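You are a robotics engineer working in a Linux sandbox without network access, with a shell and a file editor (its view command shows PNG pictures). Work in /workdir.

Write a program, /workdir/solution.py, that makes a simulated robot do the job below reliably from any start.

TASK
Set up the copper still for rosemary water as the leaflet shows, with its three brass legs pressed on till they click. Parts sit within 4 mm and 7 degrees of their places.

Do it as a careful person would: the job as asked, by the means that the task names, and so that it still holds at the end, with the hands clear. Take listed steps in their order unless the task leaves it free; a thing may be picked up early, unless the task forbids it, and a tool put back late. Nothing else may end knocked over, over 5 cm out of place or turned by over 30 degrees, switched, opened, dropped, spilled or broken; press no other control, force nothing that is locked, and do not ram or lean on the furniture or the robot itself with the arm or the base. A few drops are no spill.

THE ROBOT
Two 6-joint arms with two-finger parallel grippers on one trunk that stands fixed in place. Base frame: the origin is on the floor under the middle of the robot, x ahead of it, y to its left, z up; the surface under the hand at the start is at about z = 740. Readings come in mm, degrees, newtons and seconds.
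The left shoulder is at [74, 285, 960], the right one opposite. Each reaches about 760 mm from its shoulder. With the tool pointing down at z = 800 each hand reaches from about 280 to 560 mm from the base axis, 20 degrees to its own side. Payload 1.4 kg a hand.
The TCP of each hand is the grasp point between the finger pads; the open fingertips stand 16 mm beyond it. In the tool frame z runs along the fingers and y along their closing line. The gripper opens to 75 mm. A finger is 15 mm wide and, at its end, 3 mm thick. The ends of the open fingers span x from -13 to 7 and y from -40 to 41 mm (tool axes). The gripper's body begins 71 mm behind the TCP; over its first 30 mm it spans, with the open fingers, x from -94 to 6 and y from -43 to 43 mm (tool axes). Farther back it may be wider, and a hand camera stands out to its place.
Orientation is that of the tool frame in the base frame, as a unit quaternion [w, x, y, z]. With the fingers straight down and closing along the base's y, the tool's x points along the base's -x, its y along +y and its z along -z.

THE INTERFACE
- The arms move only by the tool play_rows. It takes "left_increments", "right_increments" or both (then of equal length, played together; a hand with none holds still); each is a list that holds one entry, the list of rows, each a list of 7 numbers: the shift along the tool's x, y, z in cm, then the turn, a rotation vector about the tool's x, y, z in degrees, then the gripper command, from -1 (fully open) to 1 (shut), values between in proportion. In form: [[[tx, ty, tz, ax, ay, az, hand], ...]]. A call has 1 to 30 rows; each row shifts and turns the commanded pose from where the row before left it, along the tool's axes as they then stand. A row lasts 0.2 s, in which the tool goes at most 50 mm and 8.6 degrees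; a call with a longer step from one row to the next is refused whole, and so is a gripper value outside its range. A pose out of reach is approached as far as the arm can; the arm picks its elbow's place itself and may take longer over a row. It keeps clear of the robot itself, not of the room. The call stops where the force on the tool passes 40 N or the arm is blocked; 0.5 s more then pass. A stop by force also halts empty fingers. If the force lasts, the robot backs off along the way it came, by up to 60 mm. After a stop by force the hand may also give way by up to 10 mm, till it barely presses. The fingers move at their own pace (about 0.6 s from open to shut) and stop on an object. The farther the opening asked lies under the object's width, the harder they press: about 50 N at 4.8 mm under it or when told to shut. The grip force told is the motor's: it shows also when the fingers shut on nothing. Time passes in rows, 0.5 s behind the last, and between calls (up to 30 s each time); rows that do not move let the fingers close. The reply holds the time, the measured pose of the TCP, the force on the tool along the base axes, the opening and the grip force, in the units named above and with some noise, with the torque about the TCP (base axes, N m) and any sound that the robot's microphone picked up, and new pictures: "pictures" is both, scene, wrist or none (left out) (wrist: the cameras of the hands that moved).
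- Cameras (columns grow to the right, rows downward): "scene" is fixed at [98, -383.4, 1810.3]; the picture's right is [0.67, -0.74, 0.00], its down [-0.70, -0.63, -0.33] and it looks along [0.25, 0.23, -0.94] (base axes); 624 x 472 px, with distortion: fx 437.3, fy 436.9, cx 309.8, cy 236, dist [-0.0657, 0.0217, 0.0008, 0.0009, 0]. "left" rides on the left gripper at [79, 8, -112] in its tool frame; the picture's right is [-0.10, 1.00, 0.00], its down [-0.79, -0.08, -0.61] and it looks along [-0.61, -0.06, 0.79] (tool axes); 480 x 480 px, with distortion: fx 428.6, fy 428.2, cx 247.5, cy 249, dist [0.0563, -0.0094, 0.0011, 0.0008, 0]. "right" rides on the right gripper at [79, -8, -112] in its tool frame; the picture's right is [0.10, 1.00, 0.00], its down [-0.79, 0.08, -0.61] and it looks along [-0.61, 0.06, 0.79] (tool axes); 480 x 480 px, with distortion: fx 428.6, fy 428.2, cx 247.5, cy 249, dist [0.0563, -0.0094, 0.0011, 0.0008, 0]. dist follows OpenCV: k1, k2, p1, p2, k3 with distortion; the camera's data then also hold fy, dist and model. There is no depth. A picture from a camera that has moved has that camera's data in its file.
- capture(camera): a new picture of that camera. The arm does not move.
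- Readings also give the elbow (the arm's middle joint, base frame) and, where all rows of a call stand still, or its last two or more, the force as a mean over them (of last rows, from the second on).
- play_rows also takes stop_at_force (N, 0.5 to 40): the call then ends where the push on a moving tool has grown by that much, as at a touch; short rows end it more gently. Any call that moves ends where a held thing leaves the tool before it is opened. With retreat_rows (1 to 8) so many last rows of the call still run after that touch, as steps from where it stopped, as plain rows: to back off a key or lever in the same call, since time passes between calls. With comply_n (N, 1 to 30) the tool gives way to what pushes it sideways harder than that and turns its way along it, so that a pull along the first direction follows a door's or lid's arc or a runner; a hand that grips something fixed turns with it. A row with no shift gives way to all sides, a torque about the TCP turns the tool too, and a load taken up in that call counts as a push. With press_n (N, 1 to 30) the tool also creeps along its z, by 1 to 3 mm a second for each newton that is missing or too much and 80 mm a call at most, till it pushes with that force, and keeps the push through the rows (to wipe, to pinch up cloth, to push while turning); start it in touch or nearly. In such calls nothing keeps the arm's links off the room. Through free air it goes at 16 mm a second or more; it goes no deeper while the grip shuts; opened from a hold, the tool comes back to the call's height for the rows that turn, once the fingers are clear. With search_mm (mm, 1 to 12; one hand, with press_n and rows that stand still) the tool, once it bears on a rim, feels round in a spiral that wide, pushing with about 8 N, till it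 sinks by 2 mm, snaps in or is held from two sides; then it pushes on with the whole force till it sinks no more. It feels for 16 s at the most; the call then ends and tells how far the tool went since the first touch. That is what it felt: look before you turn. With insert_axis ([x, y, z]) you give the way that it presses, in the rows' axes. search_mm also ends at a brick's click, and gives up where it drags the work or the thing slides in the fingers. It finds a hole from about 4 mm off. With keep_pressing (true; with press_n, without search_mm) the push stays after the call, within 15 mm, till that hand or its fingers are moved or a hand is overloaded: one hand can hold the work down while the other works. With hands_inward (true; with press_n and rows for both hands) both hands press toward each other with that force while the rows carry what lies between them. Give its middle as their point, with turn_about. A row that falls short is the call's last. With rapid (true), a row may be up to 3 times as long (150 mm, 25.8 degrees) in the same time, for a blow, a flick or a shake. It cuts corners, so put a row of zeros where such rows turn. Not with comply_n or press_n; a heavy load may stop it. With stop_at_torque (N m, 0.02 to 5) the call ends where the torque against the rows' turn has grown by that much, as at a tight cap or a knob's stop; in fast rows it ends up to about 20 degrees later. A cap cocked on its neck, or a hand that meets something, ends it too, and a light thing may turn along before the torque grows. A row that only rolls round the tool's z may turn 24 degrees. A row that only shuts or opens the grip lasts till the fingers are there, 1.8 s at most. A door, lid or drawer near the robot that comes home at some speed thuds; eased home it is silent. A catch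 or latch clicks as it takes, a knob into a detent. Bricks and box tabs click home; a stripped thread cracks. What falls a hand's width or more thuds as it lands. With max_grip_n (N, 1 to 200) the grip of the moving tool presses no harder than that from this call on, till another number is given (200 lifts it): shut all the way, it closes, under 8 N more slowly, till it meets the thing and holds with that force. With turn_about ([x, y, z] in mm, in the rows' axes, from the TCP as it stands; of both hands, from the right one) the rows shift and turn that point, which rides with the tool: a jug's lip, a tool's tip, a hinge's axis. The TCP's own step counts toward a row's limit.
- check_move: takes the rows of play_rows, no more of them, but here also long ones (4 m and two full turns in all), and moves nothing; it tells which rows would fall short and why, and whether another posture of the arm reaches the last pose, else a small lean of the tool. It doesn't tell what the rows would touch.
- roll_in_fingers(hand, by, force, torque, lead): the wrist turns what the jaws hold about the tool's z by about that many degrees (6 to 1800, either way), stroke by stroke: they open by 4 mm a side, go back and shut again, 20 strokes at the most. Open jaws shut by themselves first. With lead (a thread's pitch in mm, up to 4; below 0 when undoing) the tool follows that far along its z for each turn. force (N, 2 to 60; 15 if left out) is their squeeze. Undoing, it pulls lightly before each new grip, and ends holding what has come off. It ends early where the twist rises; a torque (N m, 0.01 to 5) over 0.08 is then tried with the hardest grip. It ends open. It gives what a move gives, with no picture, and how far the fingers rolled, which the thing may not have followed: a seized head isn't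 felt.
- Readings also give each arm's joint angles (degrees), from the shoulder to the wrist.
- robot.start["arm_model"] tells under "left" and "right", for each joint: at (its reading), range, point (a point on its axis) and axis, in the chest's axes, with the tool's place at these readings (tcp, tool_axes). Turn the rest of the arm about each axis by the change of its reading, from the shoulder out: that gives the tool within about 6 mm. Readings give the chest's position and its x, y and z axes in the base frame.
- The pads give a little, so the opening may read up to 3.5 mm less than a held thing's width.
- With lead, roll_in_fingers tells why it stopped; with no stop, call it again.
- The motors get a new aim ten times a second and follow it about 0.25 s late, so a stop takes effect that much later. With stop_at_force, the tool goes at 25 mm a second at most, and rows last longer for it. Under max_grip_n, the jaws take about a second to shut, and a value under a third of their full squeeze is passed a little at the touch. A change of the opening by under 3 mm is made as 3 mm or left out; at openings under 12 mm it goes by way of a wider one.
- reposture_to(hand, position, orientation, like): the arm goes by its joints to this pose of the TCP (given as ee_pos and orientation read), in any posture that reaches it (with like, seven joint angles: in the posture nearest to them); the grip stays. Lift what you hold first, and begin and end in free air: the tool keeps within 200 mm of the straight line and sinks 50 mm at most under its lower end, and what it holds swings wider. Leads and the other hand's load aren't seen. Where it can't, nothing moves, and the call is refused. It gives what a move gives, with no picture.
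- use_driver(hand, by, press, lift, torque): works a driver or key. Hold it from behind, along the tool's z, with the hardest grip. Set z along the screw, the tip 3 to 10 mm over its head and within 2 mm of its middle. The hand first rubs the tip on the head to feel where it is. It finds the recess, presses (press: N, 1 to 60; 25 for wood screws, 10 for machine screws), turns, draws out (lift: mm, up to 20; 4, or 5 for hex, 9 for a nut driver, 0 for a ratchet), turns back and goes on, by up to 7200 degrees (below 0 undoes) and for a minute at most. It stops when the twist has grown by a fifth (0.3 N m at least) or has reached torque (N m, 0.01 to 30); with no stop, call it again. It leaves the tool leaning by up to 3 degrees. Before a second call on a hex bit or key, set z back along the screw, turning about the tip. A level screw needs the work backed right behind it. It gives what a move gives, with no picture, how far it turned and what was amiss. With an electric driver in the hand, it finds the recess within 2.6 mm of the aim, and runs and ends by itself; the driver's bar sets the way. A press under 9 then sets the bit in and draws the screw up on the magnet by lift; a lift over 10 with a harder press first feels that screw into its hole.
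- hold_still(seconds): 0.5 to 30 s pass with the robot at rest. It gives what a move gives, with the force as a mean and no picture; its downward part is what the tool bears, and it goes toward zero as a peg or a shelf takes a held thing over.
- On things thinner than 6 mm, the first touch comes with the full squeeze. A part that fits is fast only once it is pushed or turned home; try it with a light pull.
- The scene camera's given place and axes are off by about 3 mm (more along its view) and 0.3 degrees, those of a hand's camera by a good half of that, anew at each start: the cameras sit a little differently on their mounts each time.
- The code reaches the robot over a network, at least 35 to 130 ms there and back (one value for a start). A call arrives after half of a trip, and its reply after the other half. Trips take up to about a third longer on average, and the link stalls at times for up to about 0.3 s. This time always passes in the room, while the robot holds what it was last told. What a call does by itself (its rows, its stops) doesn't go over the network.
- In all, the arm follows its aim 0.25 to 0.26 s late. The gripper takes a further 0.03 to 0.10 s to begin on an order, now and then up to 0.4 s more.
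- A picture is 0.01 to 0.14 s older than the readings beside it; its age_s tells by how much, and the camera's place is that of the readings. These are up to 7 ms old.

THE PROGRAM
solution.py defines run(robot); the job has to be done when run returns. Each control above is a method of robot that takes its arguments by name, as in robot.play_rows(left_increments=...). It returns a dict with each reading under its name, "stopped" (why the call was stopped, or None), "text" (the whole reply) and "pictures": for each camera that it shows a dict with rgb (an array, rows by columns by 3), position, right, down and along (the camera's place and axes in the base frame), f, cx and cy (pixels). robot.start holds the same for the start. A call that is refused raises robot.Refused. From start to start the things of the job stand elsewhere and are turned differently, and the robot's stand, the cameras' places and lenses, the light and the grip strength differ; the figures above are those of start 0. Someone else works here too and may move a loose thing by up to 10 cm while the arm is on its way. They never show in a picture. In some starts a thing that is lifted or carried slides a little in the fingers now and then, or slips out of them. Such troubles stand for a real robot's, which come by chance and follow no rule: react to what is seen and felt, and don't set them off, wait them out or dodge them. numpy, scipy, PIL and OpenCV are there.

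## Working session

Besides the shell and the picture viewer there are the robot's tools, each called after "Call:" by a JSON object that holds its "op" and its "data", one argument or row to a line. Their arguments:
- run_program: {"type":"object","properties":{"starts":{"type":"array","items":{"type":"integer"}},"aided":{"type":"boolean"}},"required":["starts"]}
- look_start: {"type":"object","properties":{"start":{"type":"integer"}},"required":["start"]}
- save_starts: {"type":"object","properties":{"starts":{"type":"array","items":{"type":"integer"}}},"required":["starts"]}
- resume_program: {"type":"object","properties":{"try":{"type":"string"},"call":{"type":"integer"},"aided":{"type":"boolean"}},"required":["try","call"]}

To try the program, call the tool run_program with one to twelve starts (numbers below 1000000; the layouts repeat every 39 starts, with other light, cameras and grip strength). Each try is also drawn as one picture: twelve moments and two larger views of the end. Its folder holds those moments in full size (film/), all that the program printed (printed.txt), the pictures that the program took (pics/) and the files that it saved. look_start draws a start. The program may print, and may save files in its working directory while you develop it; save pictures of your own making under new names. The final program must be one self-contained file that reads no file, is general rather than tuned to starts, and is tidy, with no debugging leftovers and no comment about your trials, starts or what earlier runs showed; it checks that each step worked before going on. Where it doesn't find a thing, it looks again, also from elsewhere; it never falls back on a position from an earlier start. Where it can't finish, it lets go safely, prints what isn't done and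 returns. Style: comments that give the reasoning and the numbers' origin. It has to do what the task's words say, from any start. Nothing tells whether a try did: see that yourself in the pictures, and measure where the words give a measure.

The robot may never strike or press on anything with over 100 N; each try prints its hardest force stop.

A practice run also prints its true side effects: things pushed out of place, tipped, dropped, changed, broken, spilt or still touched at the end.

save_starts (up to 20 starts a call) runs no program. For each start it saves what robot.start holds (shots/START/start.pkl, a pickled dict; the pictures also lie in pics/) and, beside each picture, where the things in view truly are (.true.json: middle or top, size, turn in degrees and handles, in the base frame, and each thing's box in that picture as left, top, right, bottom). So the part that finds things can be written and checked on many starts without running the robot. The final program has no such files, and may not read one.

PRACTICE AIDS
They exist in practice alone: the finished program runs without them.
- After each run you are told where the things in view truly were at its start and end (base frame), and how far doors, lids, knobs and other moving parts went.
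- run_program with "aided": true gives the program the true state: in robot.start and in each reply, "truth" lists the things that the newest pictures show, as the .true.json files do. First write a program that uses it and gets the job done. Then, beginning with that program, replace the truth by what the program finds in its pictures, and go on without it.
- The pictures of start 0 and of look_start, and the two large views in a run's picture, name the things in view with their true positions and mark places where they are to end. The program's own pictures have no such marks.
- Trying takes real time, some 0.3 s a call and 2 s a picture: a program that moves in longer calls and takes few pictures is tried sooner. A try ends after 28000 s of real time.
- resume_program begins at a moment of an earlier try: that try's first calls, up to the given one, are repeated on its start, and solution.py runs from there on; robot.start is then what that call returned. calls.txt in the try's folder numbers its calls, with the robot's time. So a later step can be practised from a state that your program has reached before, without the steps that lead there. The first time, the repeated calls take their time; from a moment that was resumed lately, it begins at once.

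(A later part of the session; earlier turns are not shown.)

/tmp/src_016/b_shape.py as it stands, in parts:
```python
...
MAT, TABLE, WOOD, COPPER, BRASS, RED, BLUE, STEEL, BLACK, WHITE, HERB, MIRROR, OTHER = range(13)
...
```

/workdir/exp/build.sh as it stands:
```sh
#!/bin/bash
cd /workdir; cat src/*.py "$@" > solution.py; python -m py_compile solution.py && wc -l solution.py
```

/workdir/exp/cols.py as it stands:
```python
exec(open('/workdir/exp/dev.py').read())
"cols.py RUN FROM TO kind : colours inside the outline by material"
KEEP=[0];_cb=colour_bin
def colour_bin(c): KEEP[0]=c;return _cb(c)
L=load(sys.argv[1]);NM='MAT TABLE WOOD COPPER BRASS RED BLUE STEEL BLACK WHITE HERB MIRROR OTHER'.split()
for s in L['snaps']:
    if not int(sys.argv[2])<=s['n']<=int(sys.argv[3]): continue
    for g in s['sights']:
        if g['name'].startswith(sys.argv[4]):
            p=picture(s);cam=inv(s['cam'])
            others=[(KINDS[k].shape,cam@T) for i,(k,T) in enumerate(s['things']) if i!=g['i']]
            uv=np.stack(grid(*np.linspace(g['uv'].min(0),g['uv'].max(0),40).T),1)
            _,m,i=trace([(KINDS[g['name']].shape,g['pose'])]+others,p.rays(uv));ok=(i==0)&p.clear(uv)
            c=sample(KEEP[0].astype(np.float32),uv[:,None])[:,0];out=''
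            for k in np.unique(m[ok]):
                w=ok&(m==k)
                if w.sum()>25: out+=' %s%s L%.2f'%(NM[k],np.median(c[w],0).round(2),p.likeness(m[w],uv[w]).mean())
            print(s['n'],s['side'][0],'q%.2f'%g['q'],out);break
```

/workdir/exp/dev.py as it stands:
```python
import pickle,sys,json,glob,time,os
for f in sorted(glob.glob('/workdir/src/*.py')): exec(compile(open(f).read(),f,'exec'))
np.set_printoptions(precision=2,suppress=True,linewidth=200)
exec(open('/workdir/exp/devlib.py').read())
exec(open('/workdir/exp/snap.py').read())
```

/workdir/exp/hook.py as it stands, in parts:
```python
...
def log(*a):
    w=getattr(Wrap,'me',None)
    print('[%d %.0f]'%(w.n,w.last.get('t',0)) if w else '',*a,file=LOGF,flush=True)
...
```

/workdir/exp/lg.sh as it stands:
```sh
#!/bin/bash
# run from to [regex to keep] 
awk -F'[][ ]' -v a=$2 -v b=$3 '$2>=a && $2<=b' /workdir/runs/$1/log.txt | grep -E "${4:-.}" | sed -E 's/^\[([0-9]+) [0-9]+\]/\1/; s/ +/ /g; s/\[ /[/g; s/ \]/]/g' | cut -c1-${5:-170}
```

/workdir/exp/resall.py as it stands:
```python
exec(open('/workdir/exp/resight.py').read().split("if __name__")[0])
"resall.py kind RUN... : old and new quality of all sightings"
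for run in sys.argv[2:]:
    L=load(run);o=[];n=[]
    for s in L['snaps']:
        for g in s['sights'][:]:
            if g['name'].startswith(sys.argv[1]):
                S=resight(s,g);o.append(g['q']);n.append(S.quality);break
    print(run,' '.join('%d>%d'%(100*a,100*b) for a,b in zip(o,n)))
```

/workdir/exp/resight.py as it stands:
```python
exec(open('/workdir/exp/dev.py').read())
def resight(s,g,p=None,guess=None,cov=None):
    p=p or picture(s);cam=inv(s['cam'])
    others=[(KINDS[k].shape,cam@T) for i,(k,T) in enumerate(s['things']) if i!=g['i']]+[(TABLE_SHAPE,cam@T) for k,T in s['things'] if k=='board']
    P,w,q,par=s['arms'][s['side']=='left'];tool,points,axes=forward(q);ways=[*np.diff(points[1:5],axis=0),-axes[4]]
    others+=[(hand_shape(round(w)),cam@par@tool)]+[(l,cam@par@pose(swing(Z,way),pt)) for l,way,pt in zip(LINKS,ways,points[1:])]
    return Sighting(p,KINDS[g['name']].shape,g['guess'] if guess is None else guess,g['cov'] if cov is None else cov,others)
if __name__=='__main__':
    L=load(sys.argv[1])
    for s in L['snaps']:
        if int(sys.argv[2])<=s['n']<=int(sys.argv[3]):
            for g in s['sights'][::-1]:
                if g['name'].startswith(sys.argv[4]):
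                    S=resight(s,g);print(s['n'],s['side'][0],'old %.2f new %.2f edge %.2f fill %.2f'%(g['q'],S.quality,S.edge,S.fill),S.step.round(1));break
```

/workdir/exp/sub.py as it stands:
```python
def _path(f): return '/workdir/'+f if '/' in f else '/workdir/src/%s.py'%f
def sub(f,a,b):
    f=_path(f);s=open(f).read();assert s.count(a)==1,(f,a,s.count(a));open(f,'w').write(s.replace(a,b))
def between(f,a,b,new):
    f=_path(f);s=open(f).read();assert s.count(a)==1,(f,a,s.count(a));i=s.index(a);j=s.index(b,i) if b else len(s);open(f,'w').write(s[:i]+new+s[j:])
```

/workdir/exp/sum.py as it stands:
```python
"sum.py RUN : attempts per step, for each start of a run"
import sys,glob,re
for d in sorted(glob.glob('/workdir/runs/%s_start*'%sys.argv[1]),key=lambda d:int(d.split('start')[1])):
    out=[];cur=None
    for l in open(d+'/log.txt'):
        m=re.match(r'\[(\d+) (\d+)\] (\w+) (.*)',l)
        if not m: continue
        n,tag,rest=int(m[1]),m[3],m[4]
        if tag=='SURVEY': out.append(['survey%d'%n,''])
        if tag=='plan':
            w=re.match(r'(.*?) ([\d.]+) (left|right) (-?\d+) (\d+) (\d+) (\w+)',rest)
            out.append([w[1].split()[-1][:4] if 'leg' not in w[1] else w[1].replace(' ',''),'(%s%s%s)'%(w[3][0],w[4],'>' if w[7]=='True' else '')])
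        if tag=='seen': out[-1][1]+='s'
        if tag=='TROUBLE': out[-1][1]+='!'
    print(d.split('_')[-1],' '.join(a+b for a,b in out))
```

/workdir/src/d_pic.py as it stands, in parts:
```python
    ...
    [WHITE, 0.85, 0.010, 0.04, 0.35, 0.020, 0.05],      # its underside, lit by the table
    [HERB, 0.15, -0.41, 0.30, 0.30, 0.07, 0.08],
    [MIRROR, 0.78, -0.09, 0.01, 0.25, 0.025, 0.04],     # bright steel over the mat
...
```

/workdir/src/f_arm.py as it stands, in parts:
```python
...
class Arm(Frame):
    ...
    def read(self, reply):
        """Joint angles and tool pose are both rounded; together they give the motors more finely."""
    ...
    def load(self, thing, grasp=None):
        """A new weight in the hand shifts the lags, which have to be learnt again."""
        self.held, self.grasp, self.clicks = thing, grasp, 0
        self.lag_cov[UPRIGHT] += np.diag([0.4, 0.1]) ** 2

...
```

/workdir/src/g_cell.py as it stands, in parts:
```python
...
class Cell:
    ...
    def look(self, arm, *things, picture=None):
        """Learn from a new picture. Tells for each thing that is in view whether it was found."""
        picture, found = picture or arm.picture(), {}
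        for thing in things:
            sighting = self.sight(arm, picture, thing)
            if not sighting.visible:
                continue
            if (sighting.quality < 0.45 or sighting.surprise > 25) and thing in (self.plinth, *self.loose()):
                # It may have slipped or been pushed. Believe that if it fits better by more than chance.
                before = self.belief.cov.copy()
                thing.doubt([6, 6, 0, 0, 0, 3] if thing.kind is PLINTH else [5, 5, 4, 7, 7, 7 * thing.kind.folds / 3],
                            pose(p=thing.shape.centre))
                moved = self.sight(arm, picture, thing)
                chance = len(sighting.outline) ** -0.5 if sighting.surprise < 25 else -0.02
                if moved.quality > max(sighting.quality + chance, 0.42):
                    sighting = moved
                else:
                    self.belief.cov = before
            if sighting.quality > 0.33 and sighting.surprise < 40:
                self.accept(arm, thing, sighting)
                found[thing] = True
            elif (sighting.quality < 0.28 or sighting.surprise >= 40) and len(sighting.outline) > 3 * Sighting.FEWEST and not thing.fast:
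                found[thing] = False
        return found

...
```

View /workdir/v/o.png

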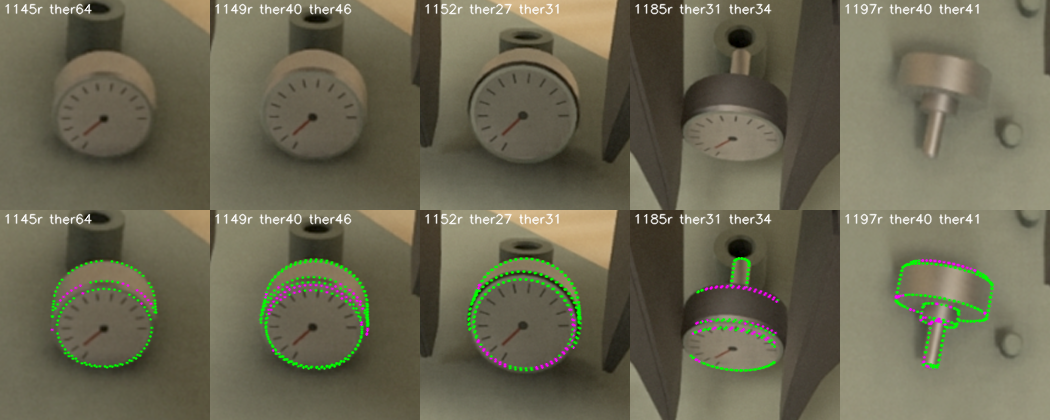

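```bash
cd /workdir; python exp/cols.py 025_start105 1140 1200 therm | cut -c1-100 | head -12; python - <<'E'
exec(open('/workdir/exp/sub.py').read())
sub('d_pic','''    [HERB, 0.15''','''    [WHITE, 0.95, -0.065, -0.01, 0.30, 0.025, 0.05],    # lit by the mat
    [HERB, 0.15''')
sub('g_cell','sighting.quality < 0.28 or','sighting.quality < 0.23 or')
E
python exp/resall.py therm 025_start105 020_start35 024_start40;  python exp/resall.py drip 025_start105 020_start35; python exp/resall.py herb 025_start105
```

```text
1145 r q0.64  WHITE[ 0.71 -0.03 -0.04] L0.88 MIRROR[ 0.85 -0.01  0.03] L0.83
1149 r q0.40  WHITE[ 0.66 -0.04 -0.02] L0.65 MIRROR[ 0.82 -0.01  0.04] L0.88
1152 r q0.27  WHITE[ 0.58 -0.06 -0.02] L0.36 MIRROR[ 0.64 -0.05  0.05] L0.95
1157 r q0.63  WHITE[ 0.69 -0.03 -0.03] L0.84 MIRROR[ 0.84 -0.    0.03] L0.85
1160 r q0.64  WHITE[ 0.68 -0.03 -0.02] L0.85 MIRROR[ 0.85 -0.    0.03] L0.85
1164 r q0.42  WHITE[ 0.65 -0.04 -0.02] L0.70 MIRROR[ 0.81 -0.01  0.04] L0.89
1167 r q0.25  WHITE[ 0.52 -0.06 -0.02] L0.35 MIRROR[ 0.61 -0.05  0.05] L0.94
1172 r q0.63  WHITE[ 0.68 -0.03 -0.03] L0.84 MIRROR[ 0.87 -0.    0.03] L0.84
1175 r q0.59  WHITE[ 1.03 -0.03 -0.04] L0.90 MIRROR[ 0.94 -0.   -0.  ] L0.71
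1179 r q0.56  WHITE[ 1.03 -0.04 -0.03] L0.87 MIRROR[ 0.88  0.   -0.  ] L0.68
1182 r q0.46  WHITE[ 0.96 -0.03 -0.03] L0.85 MIRROR[ 0.54 -0.   -0.01] L0.68
1185 r q0.31  WHITE[ 0.89 -0.02 -0.05] L0.92 MIRROR[ 0.23  0.01 -0.05] L0.35
025_start105 56>58 61>62 46>48 40>37 55>56 63>68 39>59 27>65 63>72 64>71 41>56 25>64 62>70 58>59 55>55 46>51 30>38 33>41 43>49 39>36 35>42 40>38 33>31 74>74 66>67 68>68 75>75 68>68 72>73 60>60 63>63
020_start35 54>60 36>28 34>36 56>72 56>68 39>44 34>54 53>67 51>60 54>60 48>62 49>59 49>64 49>59 47>60 52>62 61>68
024_start40 78>66 47>56 47>60 48>63 49>66 39>65 30>51 38>60 49>65 40>65 28>49 38>61 38>60 44>50 38>38 56>28 56>73 17>15 62>67 50>69 61>67 50>70 66>67 48>64 60>65 55>67
025_start105 86>86 85>85 84>85 81>81 82>84 66>74 65>72 80>82 72>76 81>83 71>75 83>85 71>72 83>84
020_start35 66>70 65>66 65>68 69>75 53>56 59>63 63>66 54>57 60>68 57>59 53>58 55>57
025_start105 62>61 63>61 63>63 62>62 61>60 58>56 61>61 60>60 56>55 66>65 57>57 65>64 74>73 66>66 64>64
```

```bash
cd /workdir; exp/build.sh exp/hook.py
```

```text
2213 solution.py
```

Call:
{"op": "run_program", "data": {
  "starts": [150,154,151,122,148,123],
  "aided": true
}}

```text
start 150: the program ran to its end; ended at 2251 s after 1131 calls; force stops 0; side effects: none; picture: runs/026_start150/film.png
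truly, at the start (base frame, mm): still plinth middle [425.0, -82.0, 764.0], turned -109.0 degrees; copper boiler middle [453.0, 132.0, 783.0], turned -90.0 degrees; red seal middle [338.0, 135.0, 753.0], turned -90.0 degrees; copper column middle [490.0, 393.0, 765.0], turned 180.0 degrees; herb basket middle [228.0, 144.0, 780.0], turned 176.0 degrees; red seal middle [210.0, 292.0, 752.0], turned 118.0 degrees; copper dome middle [363.0, 245.0, 779.0], turned -90.0 degrees; blue bottle middle [200.0, -101.0, 775.0], turned -21.0 degrees; drip cone middle [275.0, -500.0, 756.0], turned 56.0 degrees; cooler cradle middle [450.0, -322.0, 756.0], turned -90.0 degrees; copper cooler middle [512.0, -439.0, 778.0], turned 13.0 degrees; copper coil middle [380.0, -471.0, 795.0], turned -128.0 degrees; arched pipe middle [253.0, -90.0, 785.0], turned -90.0 degrees; brass leg middle [333.0, -280.0, 798.0], turned -90.0 degrees; brass leg middle [333.0, -326.0, 798.0], turned -90.0 degrees; brass leg middle [333.0, -372.0, 798.0], turned -90.0 degrees
truly, at the end (base frame, mm): still plinth middle [425.0, -82.0, 764.0], turned -109.0 degrees; copper boiler middle [448.0, -19.0, 803.0], turned -111.0 degrees; red seal middle [449.0, -19.0, 835.0], turned -100.0 degrees; copper column middle [449.0, -19.0, 860.0], turned 11.0 degrees; red seal middle [448.0, -19.0, 888.0], turned 168.0 degrees; copper dome middle [448.0, -19.0, 913.0], turned -119.0 degrees; drip cone middle [403.0, -145.0, 827.0], turned 144.0 degrees; cooler cradle middle [402.0, -151.0, 869.0], turned -109.0 degrees; copper cooler middle [405.0, -145.0, 895.0], turned 60.0 degrees; copper coil middle [405.0, -145.0, 898.0], turned -64.0 degrees; arched pipe middle [427.0, -82.0, 967.0], turned -109.0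 degrees; dial thermometer middle [427.0, -82.0, 1002.0], turned 64.0 degrees; brass leg middle [388.0, -188.0, 819.0], turned -78.0 degrees; brass leg middle [373.0, -110.0, 819.0], turned -58.0 degrees; still kit board middle [358.0, -90.0, 754.0], turned -90.0 degrees
[260] bottle the bottle is not where it was
[275] bottle the bottle is not where it was
[289] bottle the bottle is not where it was
[835] cradle the cradle is not where it was
undone: []

start 154: the program ran to its end; ended at 2115 s after 1067 calls; force stops 0; side effects: none; picture: runs/026_start154/film.png
truly, at the start (base frame, mm): still plinth middle [606.0, -47.0, 764.0], turned 95.0 degrees; copper boiler middle [603.0, 182.0, 783.0], turned -90.0 degrees; red seal middle [488.0, 185.0, 753.0], turned -90.0 degrees; copper column middle [649.0, 392.0, 771.0], turned -9.0 degrees; herb basket middle [396.0, 192.0, 780.0], turned -90.0 degrees; red seal middle [461.0, 381.0, 750.0], turned 76.0 degrees; copper dome middle [351.0, 299.0, 779.0], turned 170.0 degrees; blue bottle middle [373.0, -202.0, 775.0], turned -108.0 degrees; drip cone middle [359.0, -306.0, 764.0], turned 131.0 degrees; cooler cradle middle [584.0, -272.0, 756.0], turned 112.0 degrees; copper cooler middle [661.0, -471.0, 774.0], turned 128.0 degrees; copper coil middle [531.0, -451.0, 787.0], turned 68.0 degrees; arched pipe middle [403.0, -40.0, 785.0], turned -90.0 degrees; dial thermometer middle [416.0, -436.0, 763.0], turned -101.0 degrees; brass leg middle [483.0, -230.0, 798.0], turned -90.0 degrees; brass leg middle [483.0, -276.0, 798.0], turned -90.0 degrees
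truly, at the end (base frame, mm): still plinth middle [606.0, -47.0, 764.0], turned 95.0 degrees; copper boiler middle [614.0, -115.0, 803.0], turned -107.0 degrees; red seal middle [614.0, -115.0, 835.0], turned -137.0 degrees; copper column middle [614.0, -115.0, 860.0], turned -52.0 degrees; red seal middle [615.0, -114.0, 888.0], turned -42.0 degrees; copper dome middle [615.0, -114.0, 913.0], turned 126.0 degrees; blue bottle middle [601.0, 19.0, 795.0], turned -85.0 degrees; cooler cradle middle [600.0, 27.0, 869.0], turned 95.0 degrees; copper cooler middle [602.0, 20.0, 895.0], turned -169.0 degrees; copper coil middle [601.0, 20.0, 898.0], turned 113.0 degrees; arched pipe middle [609.0, -47.0, 967.0], turned -84.0 degrees; dial thermometer middle [608.0, -47.0, 1002.0], turned -82.0 degrees; brass leg middle [642.0, 0.0, 819.0], turned -63.0 degrees; brass leg middle [596.0, 65.0, 819.0], turned -60.0 degrees; brass leg middle [563.0, -7.0, 819.0], turned -61.0 degrees
[806] cradle the right arm stopped: out of reach
undone: []

start 151: the program ran to its end; ended at 2219 s after 1204 calls; force stops 0; side effects: none; picture: runs/026_start151/film.png
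truly, at the start (base frame, mm): still plinth middle [481.0, 58.0, 764.0], turned -82.0 degrees; copper boiler middle [503.0, 282.0, 783.0], turned -90.0 degrees; red seal middle [388.0, 285.0, 753.0], turned -90.0 degrees; copper column middle [388.0, 526.0, 765.0], turned 2.0 degrees; herb basket middle [296.0, 292.0, 780.0], turned -90.0 degrees; red seal middle [295.0, 366.0, 753.0], turned -29.0 degrees; copper dome middle [539.0, 490.0, 771.0], turned -54.0 degrees; blue bottle middle [251.0, -135.0, 775.0], turned -146.0 degrees; drip cone middle [426.0, -369.0, 756.0], turned 142.0 degrees; cooler cradle middle [500.0, -172.0, 756.0], turned -90.0 degrees; copper cooler middle [548.0, -293.0, 778.0], turned -155.0 degrees; copper coil middle [240.0, -208.0, 787.0], turned 113.0 degrees; arched pipe middle [303.0, 60.0, 785.0], turned -90.0 degrees; dial thermometer middle [351.0, -370.0, 755.0], turned 25.0 degrees; brass leg middle [383.0, -130.0, 798.0], turned -90.0 degrees; brass leg middle [383.0, -176.0, 798.0], turned -90.0 degrees
truly, at the end (base frame, mm): still plinth middle [481.0, 58.0, 764.0], turned -82.0 degrees; copper boiler middle [472.0, 125.0, 803.0], turned -125.0 degrees; red seal middle [472.0, 125.0, 835.0], turned -102.0 degrees; copper column middle [472.0, 126.0, 860.0], turned 178.0 degrees; red seal middle [472.0, 125.0, 888.0], turned -103.0 degrees; copper dome middle [471.0, 125.0, 913.0], turned -100.0 degrees; cooler cradle middle [490.0, -14.0, 869.0], turned -82.0 degrees; copper cooler middle [490.0, -6.0, 895.0], turned -123.0 degrees; copper coil middle [490.0, -6.0, 898.0], turned 176.0 degrees; arched pipe middle [481.0, 59.0, 967.0], turned -82.0 degrees; dial thermometer middle [481.0, 59.0, 1002.0], turned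 30.0 degrees; brass leg middle [447.0, 10.0, 819.0], turned -57.0 degrees; brass leg middle [496.0, -53.0, 819.0], turned -73.0 degrees
undone: []

start 122: the program ran to its end; ended at 2297 s after 1141 calls; force stops 0; side effects: none; picture: runs/026_start122/film.png
truly, at the start (base frame, mm): still plinth middle [460.0, 55.0, 764.0], turned -94.0 degrees; copper boiler middle [453.0, 282.0, 783.0], turned -90.0 degrees; red seal middle [323.0, 295.0, 753.0], turned 35.0 degrees; copper column middle [530.0, 456.0, 775.0], turned -116.0 degrees; herb basket middle [246.0, 292.0, 780.0], turned -90.0 degrees; red seal middle [259.0, 450.0, 753.0], turned -150.0 degrees; copper dome middle [395.0, 478.0, 775.0], turned 71.0 degrees; blue bottle middle [203.0, -52.0, 775.0], turned -142.0 degrees; drip cone middle [330.0, -369.0, 756.0], turned -63.0 degrees; cooler cradle middle [423.0, -182.0, 756.0], turned 167.0 degrees; copper cooler middle [492.0, -323.0, 778.0], turned 89.0 degrees; copper coil middle [316.0, -299.0, 795.0], turned 123.0 degrees; arched pipe middle [253.0, 60.0, 785.0], turned -90.0 degrees; dial thermometer middle [233.0, -302.0, 763.0], turned -2.0 degrees; brass leg middle [333.0, -130.0, 798.0], turned -90.0 degrees; brass leg middle [333.0, -176.0, 798.0], turned -90.0 degrees
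truly, at the end (base frame, mm): still plinth middle [460.0, 55.0, 764.0], turned -94.0 degrees; copper boiler middle [464.0, 123.0, 803.0], turned -129.0 degrees; red seal middle [464.0, 123.0, 835.0], turned 11.0 degrees; copper column middle [464.0, 123.0, 860.0], turned -152.0 degrees; red seal middle [464.0, 122.0, 888.0], turned 113.0 degrees; copper dome middle [464.0, 122.0, 913.0], turned 4.0 degrees; blue bottle middle [456.0, -11.0, 795.0], turned -23.0 degrees; cooler cradle middle [450.0, -7.0, 869.0], turned 146.0 degrees; copper cooler middle [456.0, -10.0, 895.0], turned 131.0 degrees; copper coil middle [456.0, -10.0, 898.0], turned 154.0 degrees; arched pipe middle [460.0, 56.0, 967.0], turned -93.0 degrees; dial thermometer middle [460.0, 56.0, 1002.0], turned 50.0 degrees; brass leg middle [418.0, 15.0, 819.0], turned -75.0 degrees; brass leg middle [453.0, -57.0, 819.0], turned -74.0 degrees
[227] boiler the boiler is not where it was
[304] bottle the bottle lies otherwise than it seemed
undone: []

start 148: the program ran to its end; ended at 2006 s after 1003 calls; force stops 0; side effects: none; picture: runs/026_start148/film.png
truly, at the start (base frame, mm): still plinth middle [443.0, -140.0, 764.0], turned -90.0 degrees; copper boiler middle [503.0, 82.0, 783.0], turned -90.0 degrees; red seal middle [360.0, 104.0, 753.0], turned 132.0 degrees; copper column middle [574.0, 338.0, 765.0], turned -15.0 degrees; herb basket middle [279.0, 91.0, 780.0], turned 90.0 degrees; red seal middle [304.0, 275.0, 751.0], turned 97.0 degrees; copper dome middle [393.0, 289.0, 771.0], turned 69.0 degrees; blue bottle middle [327.0, -350.0, 775.0], turned -54.0 degrees; drip cone middle [357.0, -568.0, 756.0], turned 102.0 degrees; cooler cradle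 middle [500.0, -372.0, 756.0], turned -90.0 degrees; copper cooler middle [483.0, -565.0, 774.0], turned 5.0 degrees; copper coil middle [565.0, -474.0, 795.0], turned -111.0 degrees; arched pipe middle [303.0, -140.0, 785.0], turned -90.0 degrees; dial thermometer middle [265.0, -561.0, 755.0], turned -4.0 degrees; brass leg middle [383.0, -330.0, 798.0], turned -90.0 degrees; brass leg middle [383.0, -376.0, 798.0], turned -90.0 degrees
truly, at the end (base frame, mm): still plinth middle [443.0, -140.0, 764.0], turned -90.0 degrees; copper boiler middle [444.0, -72.0, 803.0], turned -119.0 degrees; red seal middle [443.0, -72.0, 835.0], turned 106.0 degrees; copper column middle [444.0, -72.0, 860.0], turned -136.0 degrees; red seal middle [444.0, -72.0, 888.0], turned 48.0 degrees; copper dome middle [444.0, -73.0, 913.0], turned 22.0 degrees; blue bottle middle [443.0, -205.0, 795.0], turned -25.0 degrees; cooler cradle middle [443.0, -213.0, 869.0], turned -90.0 degrees; copper cooler middle [444.0, -205.0, 895.0], turned 63.0 degrees; copper coil middle [445.0, -205.0, 898.0], turned -80.0 degrees; arched pipe middle [444.0, -139.0, 967.0], turned -90.0 degrees; dial thermometer middle [445.0, -138.0, 1002.0], turned 98.0 degrees; brass leg middle [443.0, -252.0, 819.0], turned -62.0 degrees; brass leg middle [403.0, -183.0, 819.0], turned -61.0 degrees; still kit board middle [408.0, -140.0, 754.0], turned -90.0 degrees
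undone: []

start 123: the program ran to its end; ended at 2024 s after 1012 calls; force stops 0; side effects: none; picture: runs/026_start123/film.png
truly, at the start (base frame, mm): still plinth middle [443.0, -90.0, 764.0], turned -90.0 degrees; copper boiler middle [503.0, 132.0, 783.0], turned -90.0 degrees; red seal middle [413.0, 164.0, 753.0], turned 180.0 degrees; copper column middle [644.0, 316.0, 765.0], turned 102.0 degrees; herb basket middle [295.0, 155.0, 780.0], turned -27.0 degrees; red seal middle [352.0, 318.0, 752.0], turned -3.0 degrees; copper dome middle [503.0, 329.0, 775.0], turned -175.0 degrees; blue bottle middle [317.0, -287.0, 775.0], turned 100.0 degrees; drip cone middle [316.0, -383.0, 764.0], turned 2.0 degrees; cooler cradle middle [484.0, -308.0, 756.0], turned 36.0 degrees; copper cooler middle [545.0, -467.0, 778.0], turned 42.0 degrees; copper coil middle [430.0, -480.0, 795.0], turned -137.0 degrees; arched pipe middle [303.0, -90.0, 785.0], turned -90.0 degrees; dial thermometer middle [313.0, -450.0, 763.0], turned 11.0 degrees; brass leg middle [383.0, -280.0, 798.0], turned -90.0 degrees; brass leg middle [383.0, -326.0, 798.0], turned -90.0 degrees
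truly, at the end (base frame, mm): still plinth middle [443.0, -90.0, 764.0], turned -90.0 degrees; copper boiler middle [444.0, -22.0, 803.0], turned -112.0 degrees; red seal middle [444.0, -22.0, 835.0], turned 164.0 degrees; copper column middle [445.0, -23.0, 860.0], turned 42.0 degrees; red seal middle [445.0, -23.0, 888.0], turned -60.0 degrees; copper dome middle [444.0, -23.0, 913.0], turned 124.0 degrees; blue bottle middle [443.0, -155.0, 795.0], turned 106.0 degrees; cooler cradle middle [449.0, -152.0, 869.0], turned 30.0 degrees; copper cooler middle [444.0, -155.0, 895.0], turned 79.0 degrees; copper coil middle [444.0, -155.0, 898.0], turned -99.0 degrees; arched pipe middle [444.0, -89.0, 967.0], turned -90.0 degrees; dial thermometer middle [444.0, -88.0, 1002.0], turned 85.0 degrees; brass leg middle [443.0, -202.0, 819.0], turned -78.0 degrees; brass leg middle [403.0, -133.0, 819.0], turned -60.0 degrees; brass leg middle [483.0, -133.0, 819.0], turned -57.0 degrees; still kit board middle [408.0, -90.0, 754.0], turned -90.0 degrees
undone: []
```

```bash
cd /workdir; for r in 150 154 151 122 148 123; do grep -h "SURVEY\|END" runs/026_start$r/log.txt | cut -c1-36 | tr '\n' ' '; echo; done; exp/lg.sh 026_start150 240 310 'see . bottle|TROU|plan|reach' 110; exp/lg.sh 026_start150 815 850 'see . crad|TROU|plan|reach|rele' 110 | tail -12; python exp/oor.py 026_start154 026_start122 026_start150| cut -c1-600
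```

```text
[200 535] SURVEY cpu 98 rss 392 18 p [1131 2251] END cpu 154 rss 392 18 p 
[182 491] SURVEY cpu 86 rss 356 18 p [1067 2115] END cpu 136 rss 356 18 p 
[192 498] SURVEY cpu 101 rss 378 18  [1204 2219] END cpu 150 rss 378 18 p 
[220 602] SURVEY cpu 103 rss 380 18  [1141 2297] END cpu 153 rss 380 18 p 
[183 494] SURVEY cpu 96 rss 359 18 p [1003 2006] END cpu 143 rss 359 18 p 
[194 508] SURVEY cpu 102 rss 372 18  [1012 2024] END cpu 151 rss 372 18 p 
249 plan bottle 4.86 right 0 18 1 False [196.7 -100.53 774.]
255 see r bottle q 0.71 e 0.71 n 150 chi 4 [3.3 -0.1 -1.3 0.2 -5.2 0.]
260 TROUBLE the bottle is not where it was
265 see r bottle q 0.54 e 0.55 n 204 chi 4 [-0.1 0.4 2.1 -0.1 0.4 -0.]
265 plan bottle 6.05 right 0 18 0 False [197.05 -100.45 774.56]
270 see r bottle q 0.72 e 0.72 n 150 chi 2 [0.3 -0.1 -0.5 -0.3 -0.3 -0.]
275 TROUBLE the bottle is not where it was
280 see r bottle q 0.58 e 0.59 n 203 chi 2 [-0.2 0.2 0.4 -0.1 0.2 -0.]
280 plan bottle 6.2 right 0 34 0 False [197.26 -100.53 774.47]
284 see r bottle q 0.73 e 0.73 n 152 chi 1 [0.2 -0. -0.3 -0.1 -0.2 0.]
289 TROUBLE the bottle is not where it was
293 see r bottle q 0.54 e 0.56 n 204 chi 2 [-0.5 0.2 0.2 -0. 0.3 -0.]
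293 plan bottle 6.58 right -20 18 1 False [197.3 -100.53 774.37]
297 see r bottle q 0.71 e 0.72 n 154 chi 1 [-0.1 -0.4 -0.2 -0. -0.1 0.]
301 see r bottle q 0.72 e 0.72 n 169 chi 1 [0.4 0.2 -0.3 0.1 -0.2 0.]
304 see r bottle q 0.57 e 0.58 n 144 chi 0 [0.2 0. -0.2 0. 0. -0.]
304 reach [0.56 0.83 0.03]
307 see r bottle q 0.64 e 0.64 n 85 chi 6 [4.2 3. -1.7 2.8 -5.5 -0.]
820 plan cradle 4.76 right 10 69 0 False [454.03 -311.18 755.41]
826 see r cradle q 0.71 e 0.77 n 436 chi 5 [-0.3 -0.8 -0.3 -0.1 -0.1 -0.]
830 see r cradle q 0.70 e 0.74 n 444 chi 0 [-0.1 0.1 0. 0. 0. 0.]
833 see r cradle q 0.00 e 0.05 n 429 chi 0 [-0. -0.1 0. -0. 0. 0.]
833 see r cradle q 0.02 e 0.12 n 371 chi 23 [-9.9 -17.5 2.3 5.8 -11.1 9.9]
835 TROUBLE the cradle is not where it was
838 see r cradle q 0.00 e 0.06 n 393 chi 0 [-0. 0. -0. 0. -0. -0.]
838 see r cradle q 0.02 e 0.12 n 296 chi 16 [-5.5 -16.4 -3. -1.4 -11.7 9.7]
841 see r cradle q 0.00 e 0.05 n 409 chi 0 [0.2 0.1 -0.1 0. -0. 0.]
841 see r cradle q 0.02 e 0.14 n 397 chi 9 [-8.8 -9.8 3.1 -3.6 -2.8 8.]
844 see r cradle q 0.01 e 0.06 n 430 chi 1 [-0.4 -0.2 0.2 -0. 0.1 -0.]
844 see r cradle q 0.02 e 0.13 n 436 chi 7 [-7.4 -5.6 7.9 -2.4 7.8 2.8]
026_start154 805 right None orce: 0.1 right_joint angles: [32.9, 51.4, 0.0, 64.4, 15.4, 101.0, 7.4] right_elbow: [250.1, -176.9, 1125.0] right hand out of reach, approached as far as the arm can: row 1 (row 1: the arm can't take that pose from this posture; short by 0.0 mm and 3.0 degrees) right joints allow a turn about the tool's z of: [110.0,  32.7 [ 163. -233. 1042.] 45.0
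026_start154 []
026_start122 [(np.float64(6.4), 1023, array([ 193., -109.,  863.]), np.float64(21.0)), (np.float64(6.4), 1025, array([ 193., -109.,  863.]), np.float64(21.0))]
026_start150 [(np.float64(0.1), 555, array([181., 302., 863.]), np.float64(15.0)), (np.float64(2.8), 559, array([184., 300., 867.]), np.float64(15.0))]
```

```bash
cd /workdir; python exp/sum.py 026 | cut -c1-330; exp/lg.sh 026_start154 780 850 'TROU|plan|reach|rele|hover' 110;  exp/lg.sh 026_start122 290 330 'TROU|plan|reach|see . bott' 110
```

```text
start122 survey220 boil(l10)! boil(l30)s bott(r10)! bott(r-10)s seal(l10)sss cone(r20)s colu(l30)s bask(l20)s seal(l20)s dome(l20)s leg1(r20)s leg2(r30)s leg3(r10)s crad(r20)s cool(r20)s coil(r30)s pipe(r50)ss ther(l40)s
start123 survey194 boil(l20)s bott(r10)s seal(l20)s cone(r20)s colu(l120>) colu(l70)s bask(r20)s seal(l30)s dome(l30)s leg1(r20)s leg2(r10)s leg3(r20)s crad(r10)s cool(r20)s coil(r30)s pipe(r30)s ther(r30)s
start148 survey183 boil(l30)s bott(r20)s seal(r20)s cone(r10)s colu(l120>) colu(l80)s bask(r20)s seal(r50)s dome(l40)s leg1(r10)s leg2(r10)s leg3(r10)s crad(r20)s cool(r20)s coil(r20)s pipe(r20)ss ther(r30)s
start150 survey200 boil(l20)s bott(r0)! bott(r0)! bott(r0)! bott(r-20)s seal(r20)s cone(r10)s colu(l90)s bask(r20)s seal(l0>) seal(r20)s dome(l30)s leg1(r20)s leg2(r10)s leg3(r10)s crad(r10)! crad(r30)s cool(r10)s coil(r30)s pipe(r30)s ther(r-30)s
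start151 survey192 boil(l10)s bott(l20)ss seal(l20)s cone(r20)sss colu(l70)s bask(l20)s seal(l10)s dome(l20)s leg1(r20)s leg2(l30)s leg3(r20)s crad(r20)s cool(r30)s coil(l40)s pipe(l30)ss ther(r50)s
start154 survey182 boil(l60)s bott(l40)s seal(r40)s cone(l50)s colu(l60)s bask(r50)s seal(l60)s dome(r60)s leg1(r50)s leg2(r40)s leg3(r60)ss crad(r50)s!s cool(r50)s coil(r60)s pipe(r60)s ther(r60)s
796 hover cradle [-0.36 -0.66 -0.] -0.64 0.54 [1.19 14.82 0.79] [1, 2, 3]
806 TROUBLE the right arm stopped: out of reach
823 hover cradle [-2.09 -1.5 -0.] -2.56 0.1 [0.89 -0.19 0.2] [1, 2, 3]
827 hover cradle [-0.64 -0.39 -0.] -0.75 0.21 [0.82 -0.06 0.21] [1, 2, 3]
835 released cradle [0.38 0.09 0.13]
835 plan cooler 5.28 right 50 60 22 False [662.81 -466.06 774.44]
849 reach [0.27 -0.8 -0.38]
298 plan bottle 5.1 right 10 18 0 False [200.04 -55.21 774.32]
304 see r bottle q 0.71 e 0.71 n 152 chi 5 [3.5 -1.1 -1.8 -0.6 -5.7 0.]
304 TROUBLE the bottle lies otherwise than it seemed
304 plan bottle 6.4 right -10 18 1 False [200.51 -55.55 772.87]
307 see r bottle q 0.71 e 0.71 n 155 chi 2 [-0. 0.5 -0.4 0.4 -0.3 0.]
312 see r bottle q 0.59 e 0.59 n 161 chi 1 [-0.2 0.4 0.8 0.1 -0. -0.]
315 see r bottle q 0.48 e 0.48 n 29 chi 1 [0. -0.4 -0.2 -0. -0. 0.]
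315 reach [0.57 0.12 0.87]
318 see r bottle q 0.66 e 0.67 n 74 chi 5 [-1.2 -0.2 1.4 -1.2 3.8 -0.]
324 see r bottle q 0.75 e 0.75 n 130 chi 0 [-0.1 0.1 0.3 0.4 0. 0.]
328 see l bottle q 0.74 e 0.76 n 116 chi 0 [0.1 -0.4 -0. -0.1 -0.2 0.]
```

```bash
cd /workdir; exp/lg.sh 026_start154 765 836 'TROU|plan|reach|rele|hover|down|seen|see . crad' 130; python - <<'E'
import pickle,numpy as np
np.set_printoptions(precision=2,suppress=True,linewidth=200)
L=pickle.load(open('/workdir/runs/026_start154/log.pkl','rb'))
for x in L['replies']:
    if 795<=x['n']<=830:
        a=x['args'];k=[k for k in a if 'incr' in k];r=x['r']
        print(x['n'],x['name'][:5],k[0][0] if k else '',(len(a[k[0]][0]),np.sum(a[k[0]][0],0)[:6]) if k else '',r['right_ee_pos'],r['right_gripper_width'],r['right_force'],[(t['centre'],t.get('tilt')) for t in r.get('truth') or [] if 'cradle' in t['name']] if r.get('pictures') else '')
E
```

```text
766 see r cradle q 0.72 e 0.77 n 415 chi 0 [-0. 0. 0.1 0. 0. 0.1]
770 see r cradle q 0.57 e 0.69 n 366 chi 1 [0.6 -0.3 0.1 -0. -0.1 0.]
773 see r cradle q 0.43 e 0.64 n 303 chi 1 [-0.1 -0.1 -0.3 0. 0. -0.]
773 see r cradle q 0.36 e 0.52 n 293 chi 0 [-0.6 -0.2 -1.5 -0.2 2.2 -0.1]
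773 reach [0.32 0.38 -0.26]
776 see r cradle q 0.33 e 0.52 n 314 chi 5 [1.9 1.7 -1.1 -0.6 0.7 -0.]
776 see r cradle q 0.34 e 0.53 n 312 chi 1 [2.6 2.5 -1.3 -0.6 0.5 0.3]
781 see r cradle q 0.70 e 0.79 n 321 chi 8 [-0.6 -0.6 1.4 1.1 -1.2 0.2]
785 see l cradle q 0.57 e 0.76 n 238 chi 3 [-0.5 -0.3 -1. -0. 0.1 0.1]
789 see l cradle q 0.53 e 0.76 n 248 chi 0 [0. -0. -0.4 -0.1 -0.1 0.3]
795 see r cradle q 0.69 e 0.79 n 320 chi 4 [0. -0.1 1.6 0.1 0. -0.3]
796 see l cradle q 0.56 e 0.75 n 252 chi 3 [0.4 0.5 -0.2 -0. -0. -0.]
796 hover cradle [-0.36 -0.66 -0.] -0.64 0.54 [1.19 14.82 0.79] [1, 2, 3]
798 down 1 [0.81 0.84 5.23] [1.16 5.23 0.74] [-0.8 -0.3 1.1]
799 see r cradle q 0.69 e 0.80 n 315 chi 1 [-0.4 -0.4 0.1 -0.6 0.5 -0.1]
800 see l cradle q 0.53 e 0.74 n 269 chi 1 [0.2 0.3 -0.1 -0. -0. 0.1]
801 down 1 [0.81 0.73 -0.48] [1.09 -0.48 0.58] [1. 1.7 2.8]
802 down -2 [0.65 0.63 0.11] [0.91 0.11 0.65] [3.9 3.2 -1.4]
803 see r cradle q 0.69 e 0.79 n 305 chi 0 [-0.2 -0.2 0.1 -0. 0.2 0.1]
804 see l cradle q 0.52 e 0.69 n 260 chi 2 [0.3 0.4 -0.1 -0. -0. 0.1]
804 seen [0.97 0.57 0.22] [1.13 0.22 0.45]
806 TROUBLE the right arm stopped: out of reach
811 see r cradle q 0.02 e 0.14 n 306 chi 5 [0. -0.2 0.7 -0.8 -1.6 0.7]
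811 see r cradle q 0.13 e 0.21 n 380 chi 38 [0.1 -15.4 -19.6 -12.6 -22.9 -0.4]
815 see l cradle q 0.01 e 0.16 n 209 chi 3 [0.1 0.6 -1.4 1.5 0.6 0.]
815 see l cradle q 0.16 e 0.32 n 350 chi 31 [1. 6.5 -22.5 6.8 -14.8 -0.6]
819 see l cradle q 0.02 e 0.16 n 265 chi 18 [-0.1 -0.2 -5.4 -0.9 -2.9 -1.5]
819 see l cradle q 0.19 e 0.32 n 322 chi 35 [1.4 7.6 -24.7 6.9 -9.3 0.]
822 see r cradle q 0.12 e 0.19 n 308 chi 8 [-0.2 -0.6 -4. -1.9 -1.2 0.8]
822 see r cradle q 0.65 e 0.77 n 341 chi 14 [-0.8 -2.1 -15.7 -0.8 0.5 -0.1]
823 see l cradle q 0.54 e 0.72 n 308 chi 2 [0.1 0.2 -0.4 0. 0. -0.1]
823 hover cradle [-2.09 -1.5 -0.] -2.56 0.1 [0.89 -0.19 0.2] [1, 2, 3]
826 see r cradle q 0.13 e 0.21 n 357 chi 14 [-1.2 1.3 -1.6 1.2 0.8 0.5]
826 see r cradle q 0.68 e 0.76 n 345 chi 14 [-0.3 -0.4 -15.2 -0.5 0.4 -0.1]
827 see l cradle q 0.56 e 0.75 n 321 chi 1 [0.2 0.3 0.1 -0. 0. -0.]
827 hover cradle [-0.64 -0.39 -0.] -0.75 0.21 [0.82 -0.06 0.21] [1, 2, 3]
829 down 1 [-0.76 -0.6 1.7] [0.97 1.7 0.46] [1.4 1.8 1.5]
830 down -2 [-1.51 -1.13 -2.62] [1.88 -2.62 0.14] [-1. -0.4 1.6]
831 see r cradle q 0.64 e 0.74 n 345 chi 19 [0.8 1.4 2.5 -0.1 0.1 -0.1]
832 see l cradle q 0.56 e 0.74 n 323 chi 10 [0.6 0.8 0.1 0.1 -0.1 0.]
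832 seen [0.54 0.32 -0.06] [0.63 -0.06 0.19]
835 see r cradle q 0.69 e 0.75 n 356 chi 0 [-0.2 -0.2 0.4 0.1 -0.1 0.2]
835 released cradle [0.38 0.09 0.13]
835 plan cooler 5.28 right 50 60 22 False [662.81 -466.06 774.44]
795 play_ r (1, array([ 0.,  0.,  0.,  0.,  0., -0.])) [596.9, 17.9, 897.1] 67.6 [0.3, 0.5, 0.0] [([600.0, 27.0, 883.0], 1)]
796 play_ l (1, array([ 0., -0.,  0.,  0.,  0., -0.])) [596.9, 17.9, 896.9] 67.6 [-0.1, 0.4, -0.1] [([600.0, 27.0, 883.0], 1)]
797 play_ r (4, array([-2.81, -0.08, -2.48, -0.19, -1.3 ,  0.26])) [595.6, 16.8, 905.5] 67.6 [-0.2, -0.9, -4.5] 
798 play_ r (9, array([ 3.94,  0.09,  3.16,  0.16,  1.56, -0.3 ])) [597.2, 17.8, 887.4] 67.6 [-0.8, -0.3, 1.1] 
799 play_ r (1, array([ 0., -0.,  0.,  0.,  0., -0.])) [597.2, 17.7, 887.4] 67.6 [-0.8, -0.1, -0.1] [([600.0, 27.0, 874.0], 1)]
800 play_ l (1, array([ 0.,  0.,  0.,  0.,  0., -0.])) [597.1, 17.7, 887.2] 67.6 [-0.4, -0.1, 0.4] [([600.0, 27.0, 874.0], 1)]
801 play_ r (4, array([ 0.01, -0.66, -0.02,  0.4 , -0.75,  0.49])) [598.8, 15.4, 882.4] 67.6 [1.0, 1.7, 2.8] 
802 play_ r (2, array([-1.62,  0.35, -1.08, -0.55, -2.04,  0.31])) [598.1, 16.0, 882.9] 67.6 [3.9, 3.2, -1.4] 
803 play_ r (1, array([ 0., -0.,  0.,  0.,  0.,  0.])) [598.1, 16.0, 882.9] 67.6 [4.5, 2.5, -1.2] [([600.0, 27.0, 869.0], 1)]
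804 play_ l (1, array([ 0.,  0.,  0.,  0.,  0., -0.])) [598.1, 16.0, 882.9] 67.6 [4.3, 2.7, -1.4] [([600.0, 27.0, 869.0], 1)]
805 play_ r (2, array([-0., -0., -0.,  0., -0.,  0.])) [597.7, 16.6, 882.1] 75.0 [0.0, 0.2, 0.3] 
806 repos   [597.7, 16.6, 882.1] 75.0 [0.2, -0.2, -0.2] 
807 play_ r (6, array([ 0.,  0.,  0.,  0.,  0., -0.])) [597.7, 16.6, 882.1] 75.0 [-0.2, -0.4, 0.2] 
808 play_ r (7, array([-5.13, -0.17, -3.66, -1.18, -2.31,  1.22])) [600.8, 17.1, 929.2] 75.0 [-0.3, -0.7, -1.8] 
809 repos   [600.9, 17.0, 929.5] 75.0 [-0.2, 0.8, -1.1] 
810 play_ r (8, array([ 3.14,  0.05,  2.25,  0.6 ,  1.85, -0.89])) [600.6, 17.6, 917.6] 75.0 [3.0, 1.4, 1.3] 
811 play_ r (1, array([ 0., -0., -0., -0., -0.,  0.])) [600.4, 17.7, 917.3] 75.0 [-0.4, 0.1, 0.4] [([600.0, 27.0, 869.0], 0)]
812 play_ l (2, array([ 0., -0.,  0.,  0.,  0., -0.])) [600.3, 17.5, 917.1] 75.0 [0.8, 1.1, 2.1] 
813 play_ l (4, array([ 0.84, -0.26, -0.39,  0.47,  0.99, -1.77])) [600.2, 17.4, 916.9] 75.0 [0.0, 0.4, 1.4] 
814 repos   [600.2, 17.4, 916.8] 75.0 [0.2, 0.3, 0.8] 
815 play_ l (1, array([-0.,  0., -0., -0., -0.,  0.])) [600.2, 17.4, 916.7] 75.0 [0.6, 0.7, 1.5] [([600.0, 27.0, 869.0], 0)]
816 play_ l (2, array([-0.,  0., -0., -0., -0.,  0.])) [600.2, 17.4, 916.6] 75.0 [0.3, -0.2, 1.9] 
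817 play_ l (4, array([-0.08,  0.27, -0.07, -0.93,  0.78, -0.03])) [600.1, 17.4, 916.4] 75.0 [-0.4, 0.0, 2.1] 
818 repos   [600.1, 17.4, 916.3] 75.0 [-0.5, -0.8, 1.2] 
819 play_ l (1, array([0., 0., 0., 0., 0., 0.])) [600.1, 17.4, 916.2] 75.0 [0.0, 0.2, 1.6] [([600.0, 27.0, 869.0], 0)]
820 play_ r (3, array([ 0.56,  0.03,  0.07,  0.1 ,  0.75, -0.22])) [598.7, 16.9, 909.2] 75.0 [3.3, 3.3, 1.2] 
821 play_ r (7, array([ 1.16,  0.03,  0.83,  0.05, -0.08,  0.  ])) [598.6, 17.4, 897.4] 75.0 [-1.1, -0.3, 0.7] 
822 play_ r (1, array([-0.,  0.,  0., -0., -0.,  0.])) [598.6, 17.4, 897.3] 75.0 [-1.0, -1.3, 1.7] [([600.0, 27.0, 869.0], 0)]
823 play_ l (1, array([0., 0., 0., 0., 0., 0.])) [598.6, 17.4, 897.2] 75.0 [-0.1, -0.7, 0.9] [([600.0, 27.0, 869.0], 0)]
824 play_ r (7, array([-4.39, -0.02, -3.44, -0.33, -2.45,  0.41])) [598.3, 17.3, 924.9] 75.0 [0.6, 0.4, -2.7] 
825 play_ r (6, array([ 3.43, -0.01,  2.35,  0.24,  1.92, -0.34])) [598.1, 17.1, 912.6] 75.0 [-0.2, -0.4, 1.8] 
826 play_ r (1, array([-0., -0., -0.,  0., -0.,  0.])) [598.1, 17.0, 912.5] 75.0 [0.3, -0.5, 1.6] [([600.0, 27.0, 869.0], 0)]
827 play_ l (1, array([0., 0., 0., 0., 0., 0.])) [598.0, 17.0, 912.4] 75.0 [0.3, 0.0, 1.1] [([600.0, 27.0, 869.0], 0)]
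828 play_ r (7, array([-4.47, -0.08, -3.52, -0.34, -2.56,  0.43])) [597.8, 17.5, 941.0] 75.0 [0.0, -0.7, -1.6] 
829 play_ r (10, array([ 4.35,  0.06,  3.02,  0.23,  1.9 , -0.44])) [595.9, 16.5, 914.6] 75.0 [1.4, 1.8, 1.5] 
830 play_ r (3, array([ 0.23,  0.02,  0.19, -0.03, -0.01, -0.01])) [595.8, 15.9, 909.9] 75.0 [-1.0, -0.4, 1.6] 
```

```bash
cd /workdir; python - <<'E'
import pickle,numpy as np,glob,re
L=pickle.load(open('/workdir/runs/026_start154/log.pkl','rb'))
for x in L['replies']:
    if x['n'] in(803,805): print(x['n'],x['args'],'\n',x['r']['text'][:1500],'\n')
E
```

```text
803 {'right_increments': [[[1.7053025658242407e-14, -1.4210854715202005e-15, 0.0, 4.688460084137267e-15, 3.1805546814635168e-15, 9.752558632260835e-15, 1.0]]], 'pictures': 'wrist'} 
 t: 1636.7
left_ee_pos: [566.2, 115.2, 932.5]
left_orientation: [0.396, 0.512, 0.718, -0.256]
left_force: [-0.5, 0.0, -0.7]
left_mean force: [-0.23, 0.09, 0.33]
left_moment: [0.01, 0.04, 0.07]
left_gripper_width: 75.0
left_finger_force: 0.1
left_joint angles: [9.8, 36.4, 0.0, 79.4, 26.2, 44.8, -44.8]
left_elbow: [233.9, 269.9, 1171.8]
right_ee_pos: [598.1, 16.0, 882.9]
right_orientation: [0.417, -0.16, 0.893, 0.06]
right_force: [4.5, 2.5, -1.2]
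right_mean force: [3.67, 2.47, -1.13]
right_moment: [-0.01, 0.02, -0.02]
right_gripper_width: 67.6
right_finger_force: 26.3
right_joint angles: [32.8, 51.3, 0.0, 64.5, 15.3, 101.0, 7.5]
right_elbow: [250.1, -176.9, 1125.0]
right joints allow a turn about the tool's z of: [110.0, -120.0]
chest position: [-0.1, 0.0, 960.0]
chest axes: [[1.0, 0.0, 0.0], [0.0, 1.0, 0.0], [0.0, 0.0, 1.0]] 

805 {'right_increments': [[[-5.684341886080802e-15, -4.263256414560602e-15, -1.1368683772161604e-14, 5.933366193613454e-16, -9.229797816761938e-15, 4.532947899229854e-15, -1.0], [0.0, 0.0, 0.0, 0.0, 0.0, 0.0, -1.0]]], 'max_grip_n': 200} 
 t: 1639.7
left_ee_pos: [566.3, 115.1, 932.5]
left_orientation: [0.396, 0.511, 0.718, -0.256]
left_force: [0.2, -0.2, -0.5]
left_mean force: [-0.06, -0.12, -0.16]
left_moment: [0.06, 0.03, 0.03]
left_gripper_width: 75.0
left_finger_force: 0.0
left_joint angles: [9.8, 36.4, 0.0, 79.4, 26.2, 44.8, -44.8]
left_elbow: [233.9, 269.9, 1171.8]
right_ee_pos: [597.7, 16.6, 882.1]
right_orientation: [0.416, -0.161, 0.893, 0.06]
right_force: [0.0, 0.2, 0.3]
right_mean force: [-0.27, -0.48, 0.02]
right_moment: [-0.01, 0.01, 0.04]
right_gripper_width: 75.0
right_finger_force: 0.1
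right_joint angles: [32.9, 51.4, 0.0, 64.4, 15.4, 101.0, 7.4]
right_elbow: [250.1, -176.9, 1125.0]
right hand out of reach, approached as far as the arm can: row 1 (row 1: the arm can't take that pose from this posture; short by 0.0 mm and 3.0 degrees)
right joints allow a turn about the tool's z of: [110.0, -120.0]
chest position: [-0.1, 0.0, 960.0]
chest axes: [[1.0, 0.0, 0.0], [0.0, 1.0, 0.0], [0.0, 0.0, 1.0]] 
```

```bash
cd /workdir; python - <<'E'
import pickle,numpy as np
np.set_printoptions(precision=1,suppress=True,linewidth=200)
for run,n,s in(('024_start39',446,'left'),('024_start40',723,'right'),('024_start51',773,'right')):
    L=pickle.load(open('/workdir/runs/%s/log.pkl'%run,'rb'))
    for x in L['replies']:
        if n-4<=x['n']<=n:
            a=x['args'];k=[k for k in a if 'incr' in k];r=x['r']
            print(run,x['n'],r['t'],(len(a[k[0]][0])) if k else '',r[s+'_ee_pos'],r[s+'_gripper_width'],r.get('heard'))
E
```

```text
024_start39 442 1132.2 2 [456.9, 193.0, 808.6] 48.9 None
024_start39 443 1134.7 9 [452.5, 192.5, 835.7] 48.9 None
024_start39 444 1135.8 1 [452.8, 193.0, 835.9] 48.9 None
024_start39 445 1139.7 15 [434.2, 83.7, 918.1] 48.9 None
024_start39 446 1143.8 17 [409.2, -36.4, 938.7] 0.4 None
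024_start40 719 1705.3 1 [380.0, -327.6, 838.3] 29.9 None
024_start40 720 1706.8 2 [379.8, -327.4, 837.8] 12.7 None
024_start40 721 1709.3 9 [379.4, -327.0, 867.6] 12.7 None
024_start40 722 1710.4 1 [379.8, -327.0, 868.1] 12.7 None
024_start40 723 1713.5 20 [357.2, -258.1, 914.0] 0.0 None
024_start51 769 1707.5 1 [470.5, -309.9, 775.0] 74.9 None
024_start51 770 1709.1 2 [470.7, -310.1, 774.3] 67.9 None
024_start51 771 1711.7 9 [468.0, -309.9, 797.9] 67.9 None
024_start51 772 1712.8 1 [468.1, -309.9, 797.9] 67.9 None
024_start51 773 1716.2 18 [450.2, -290.6, 888.0] 36.3 None
```

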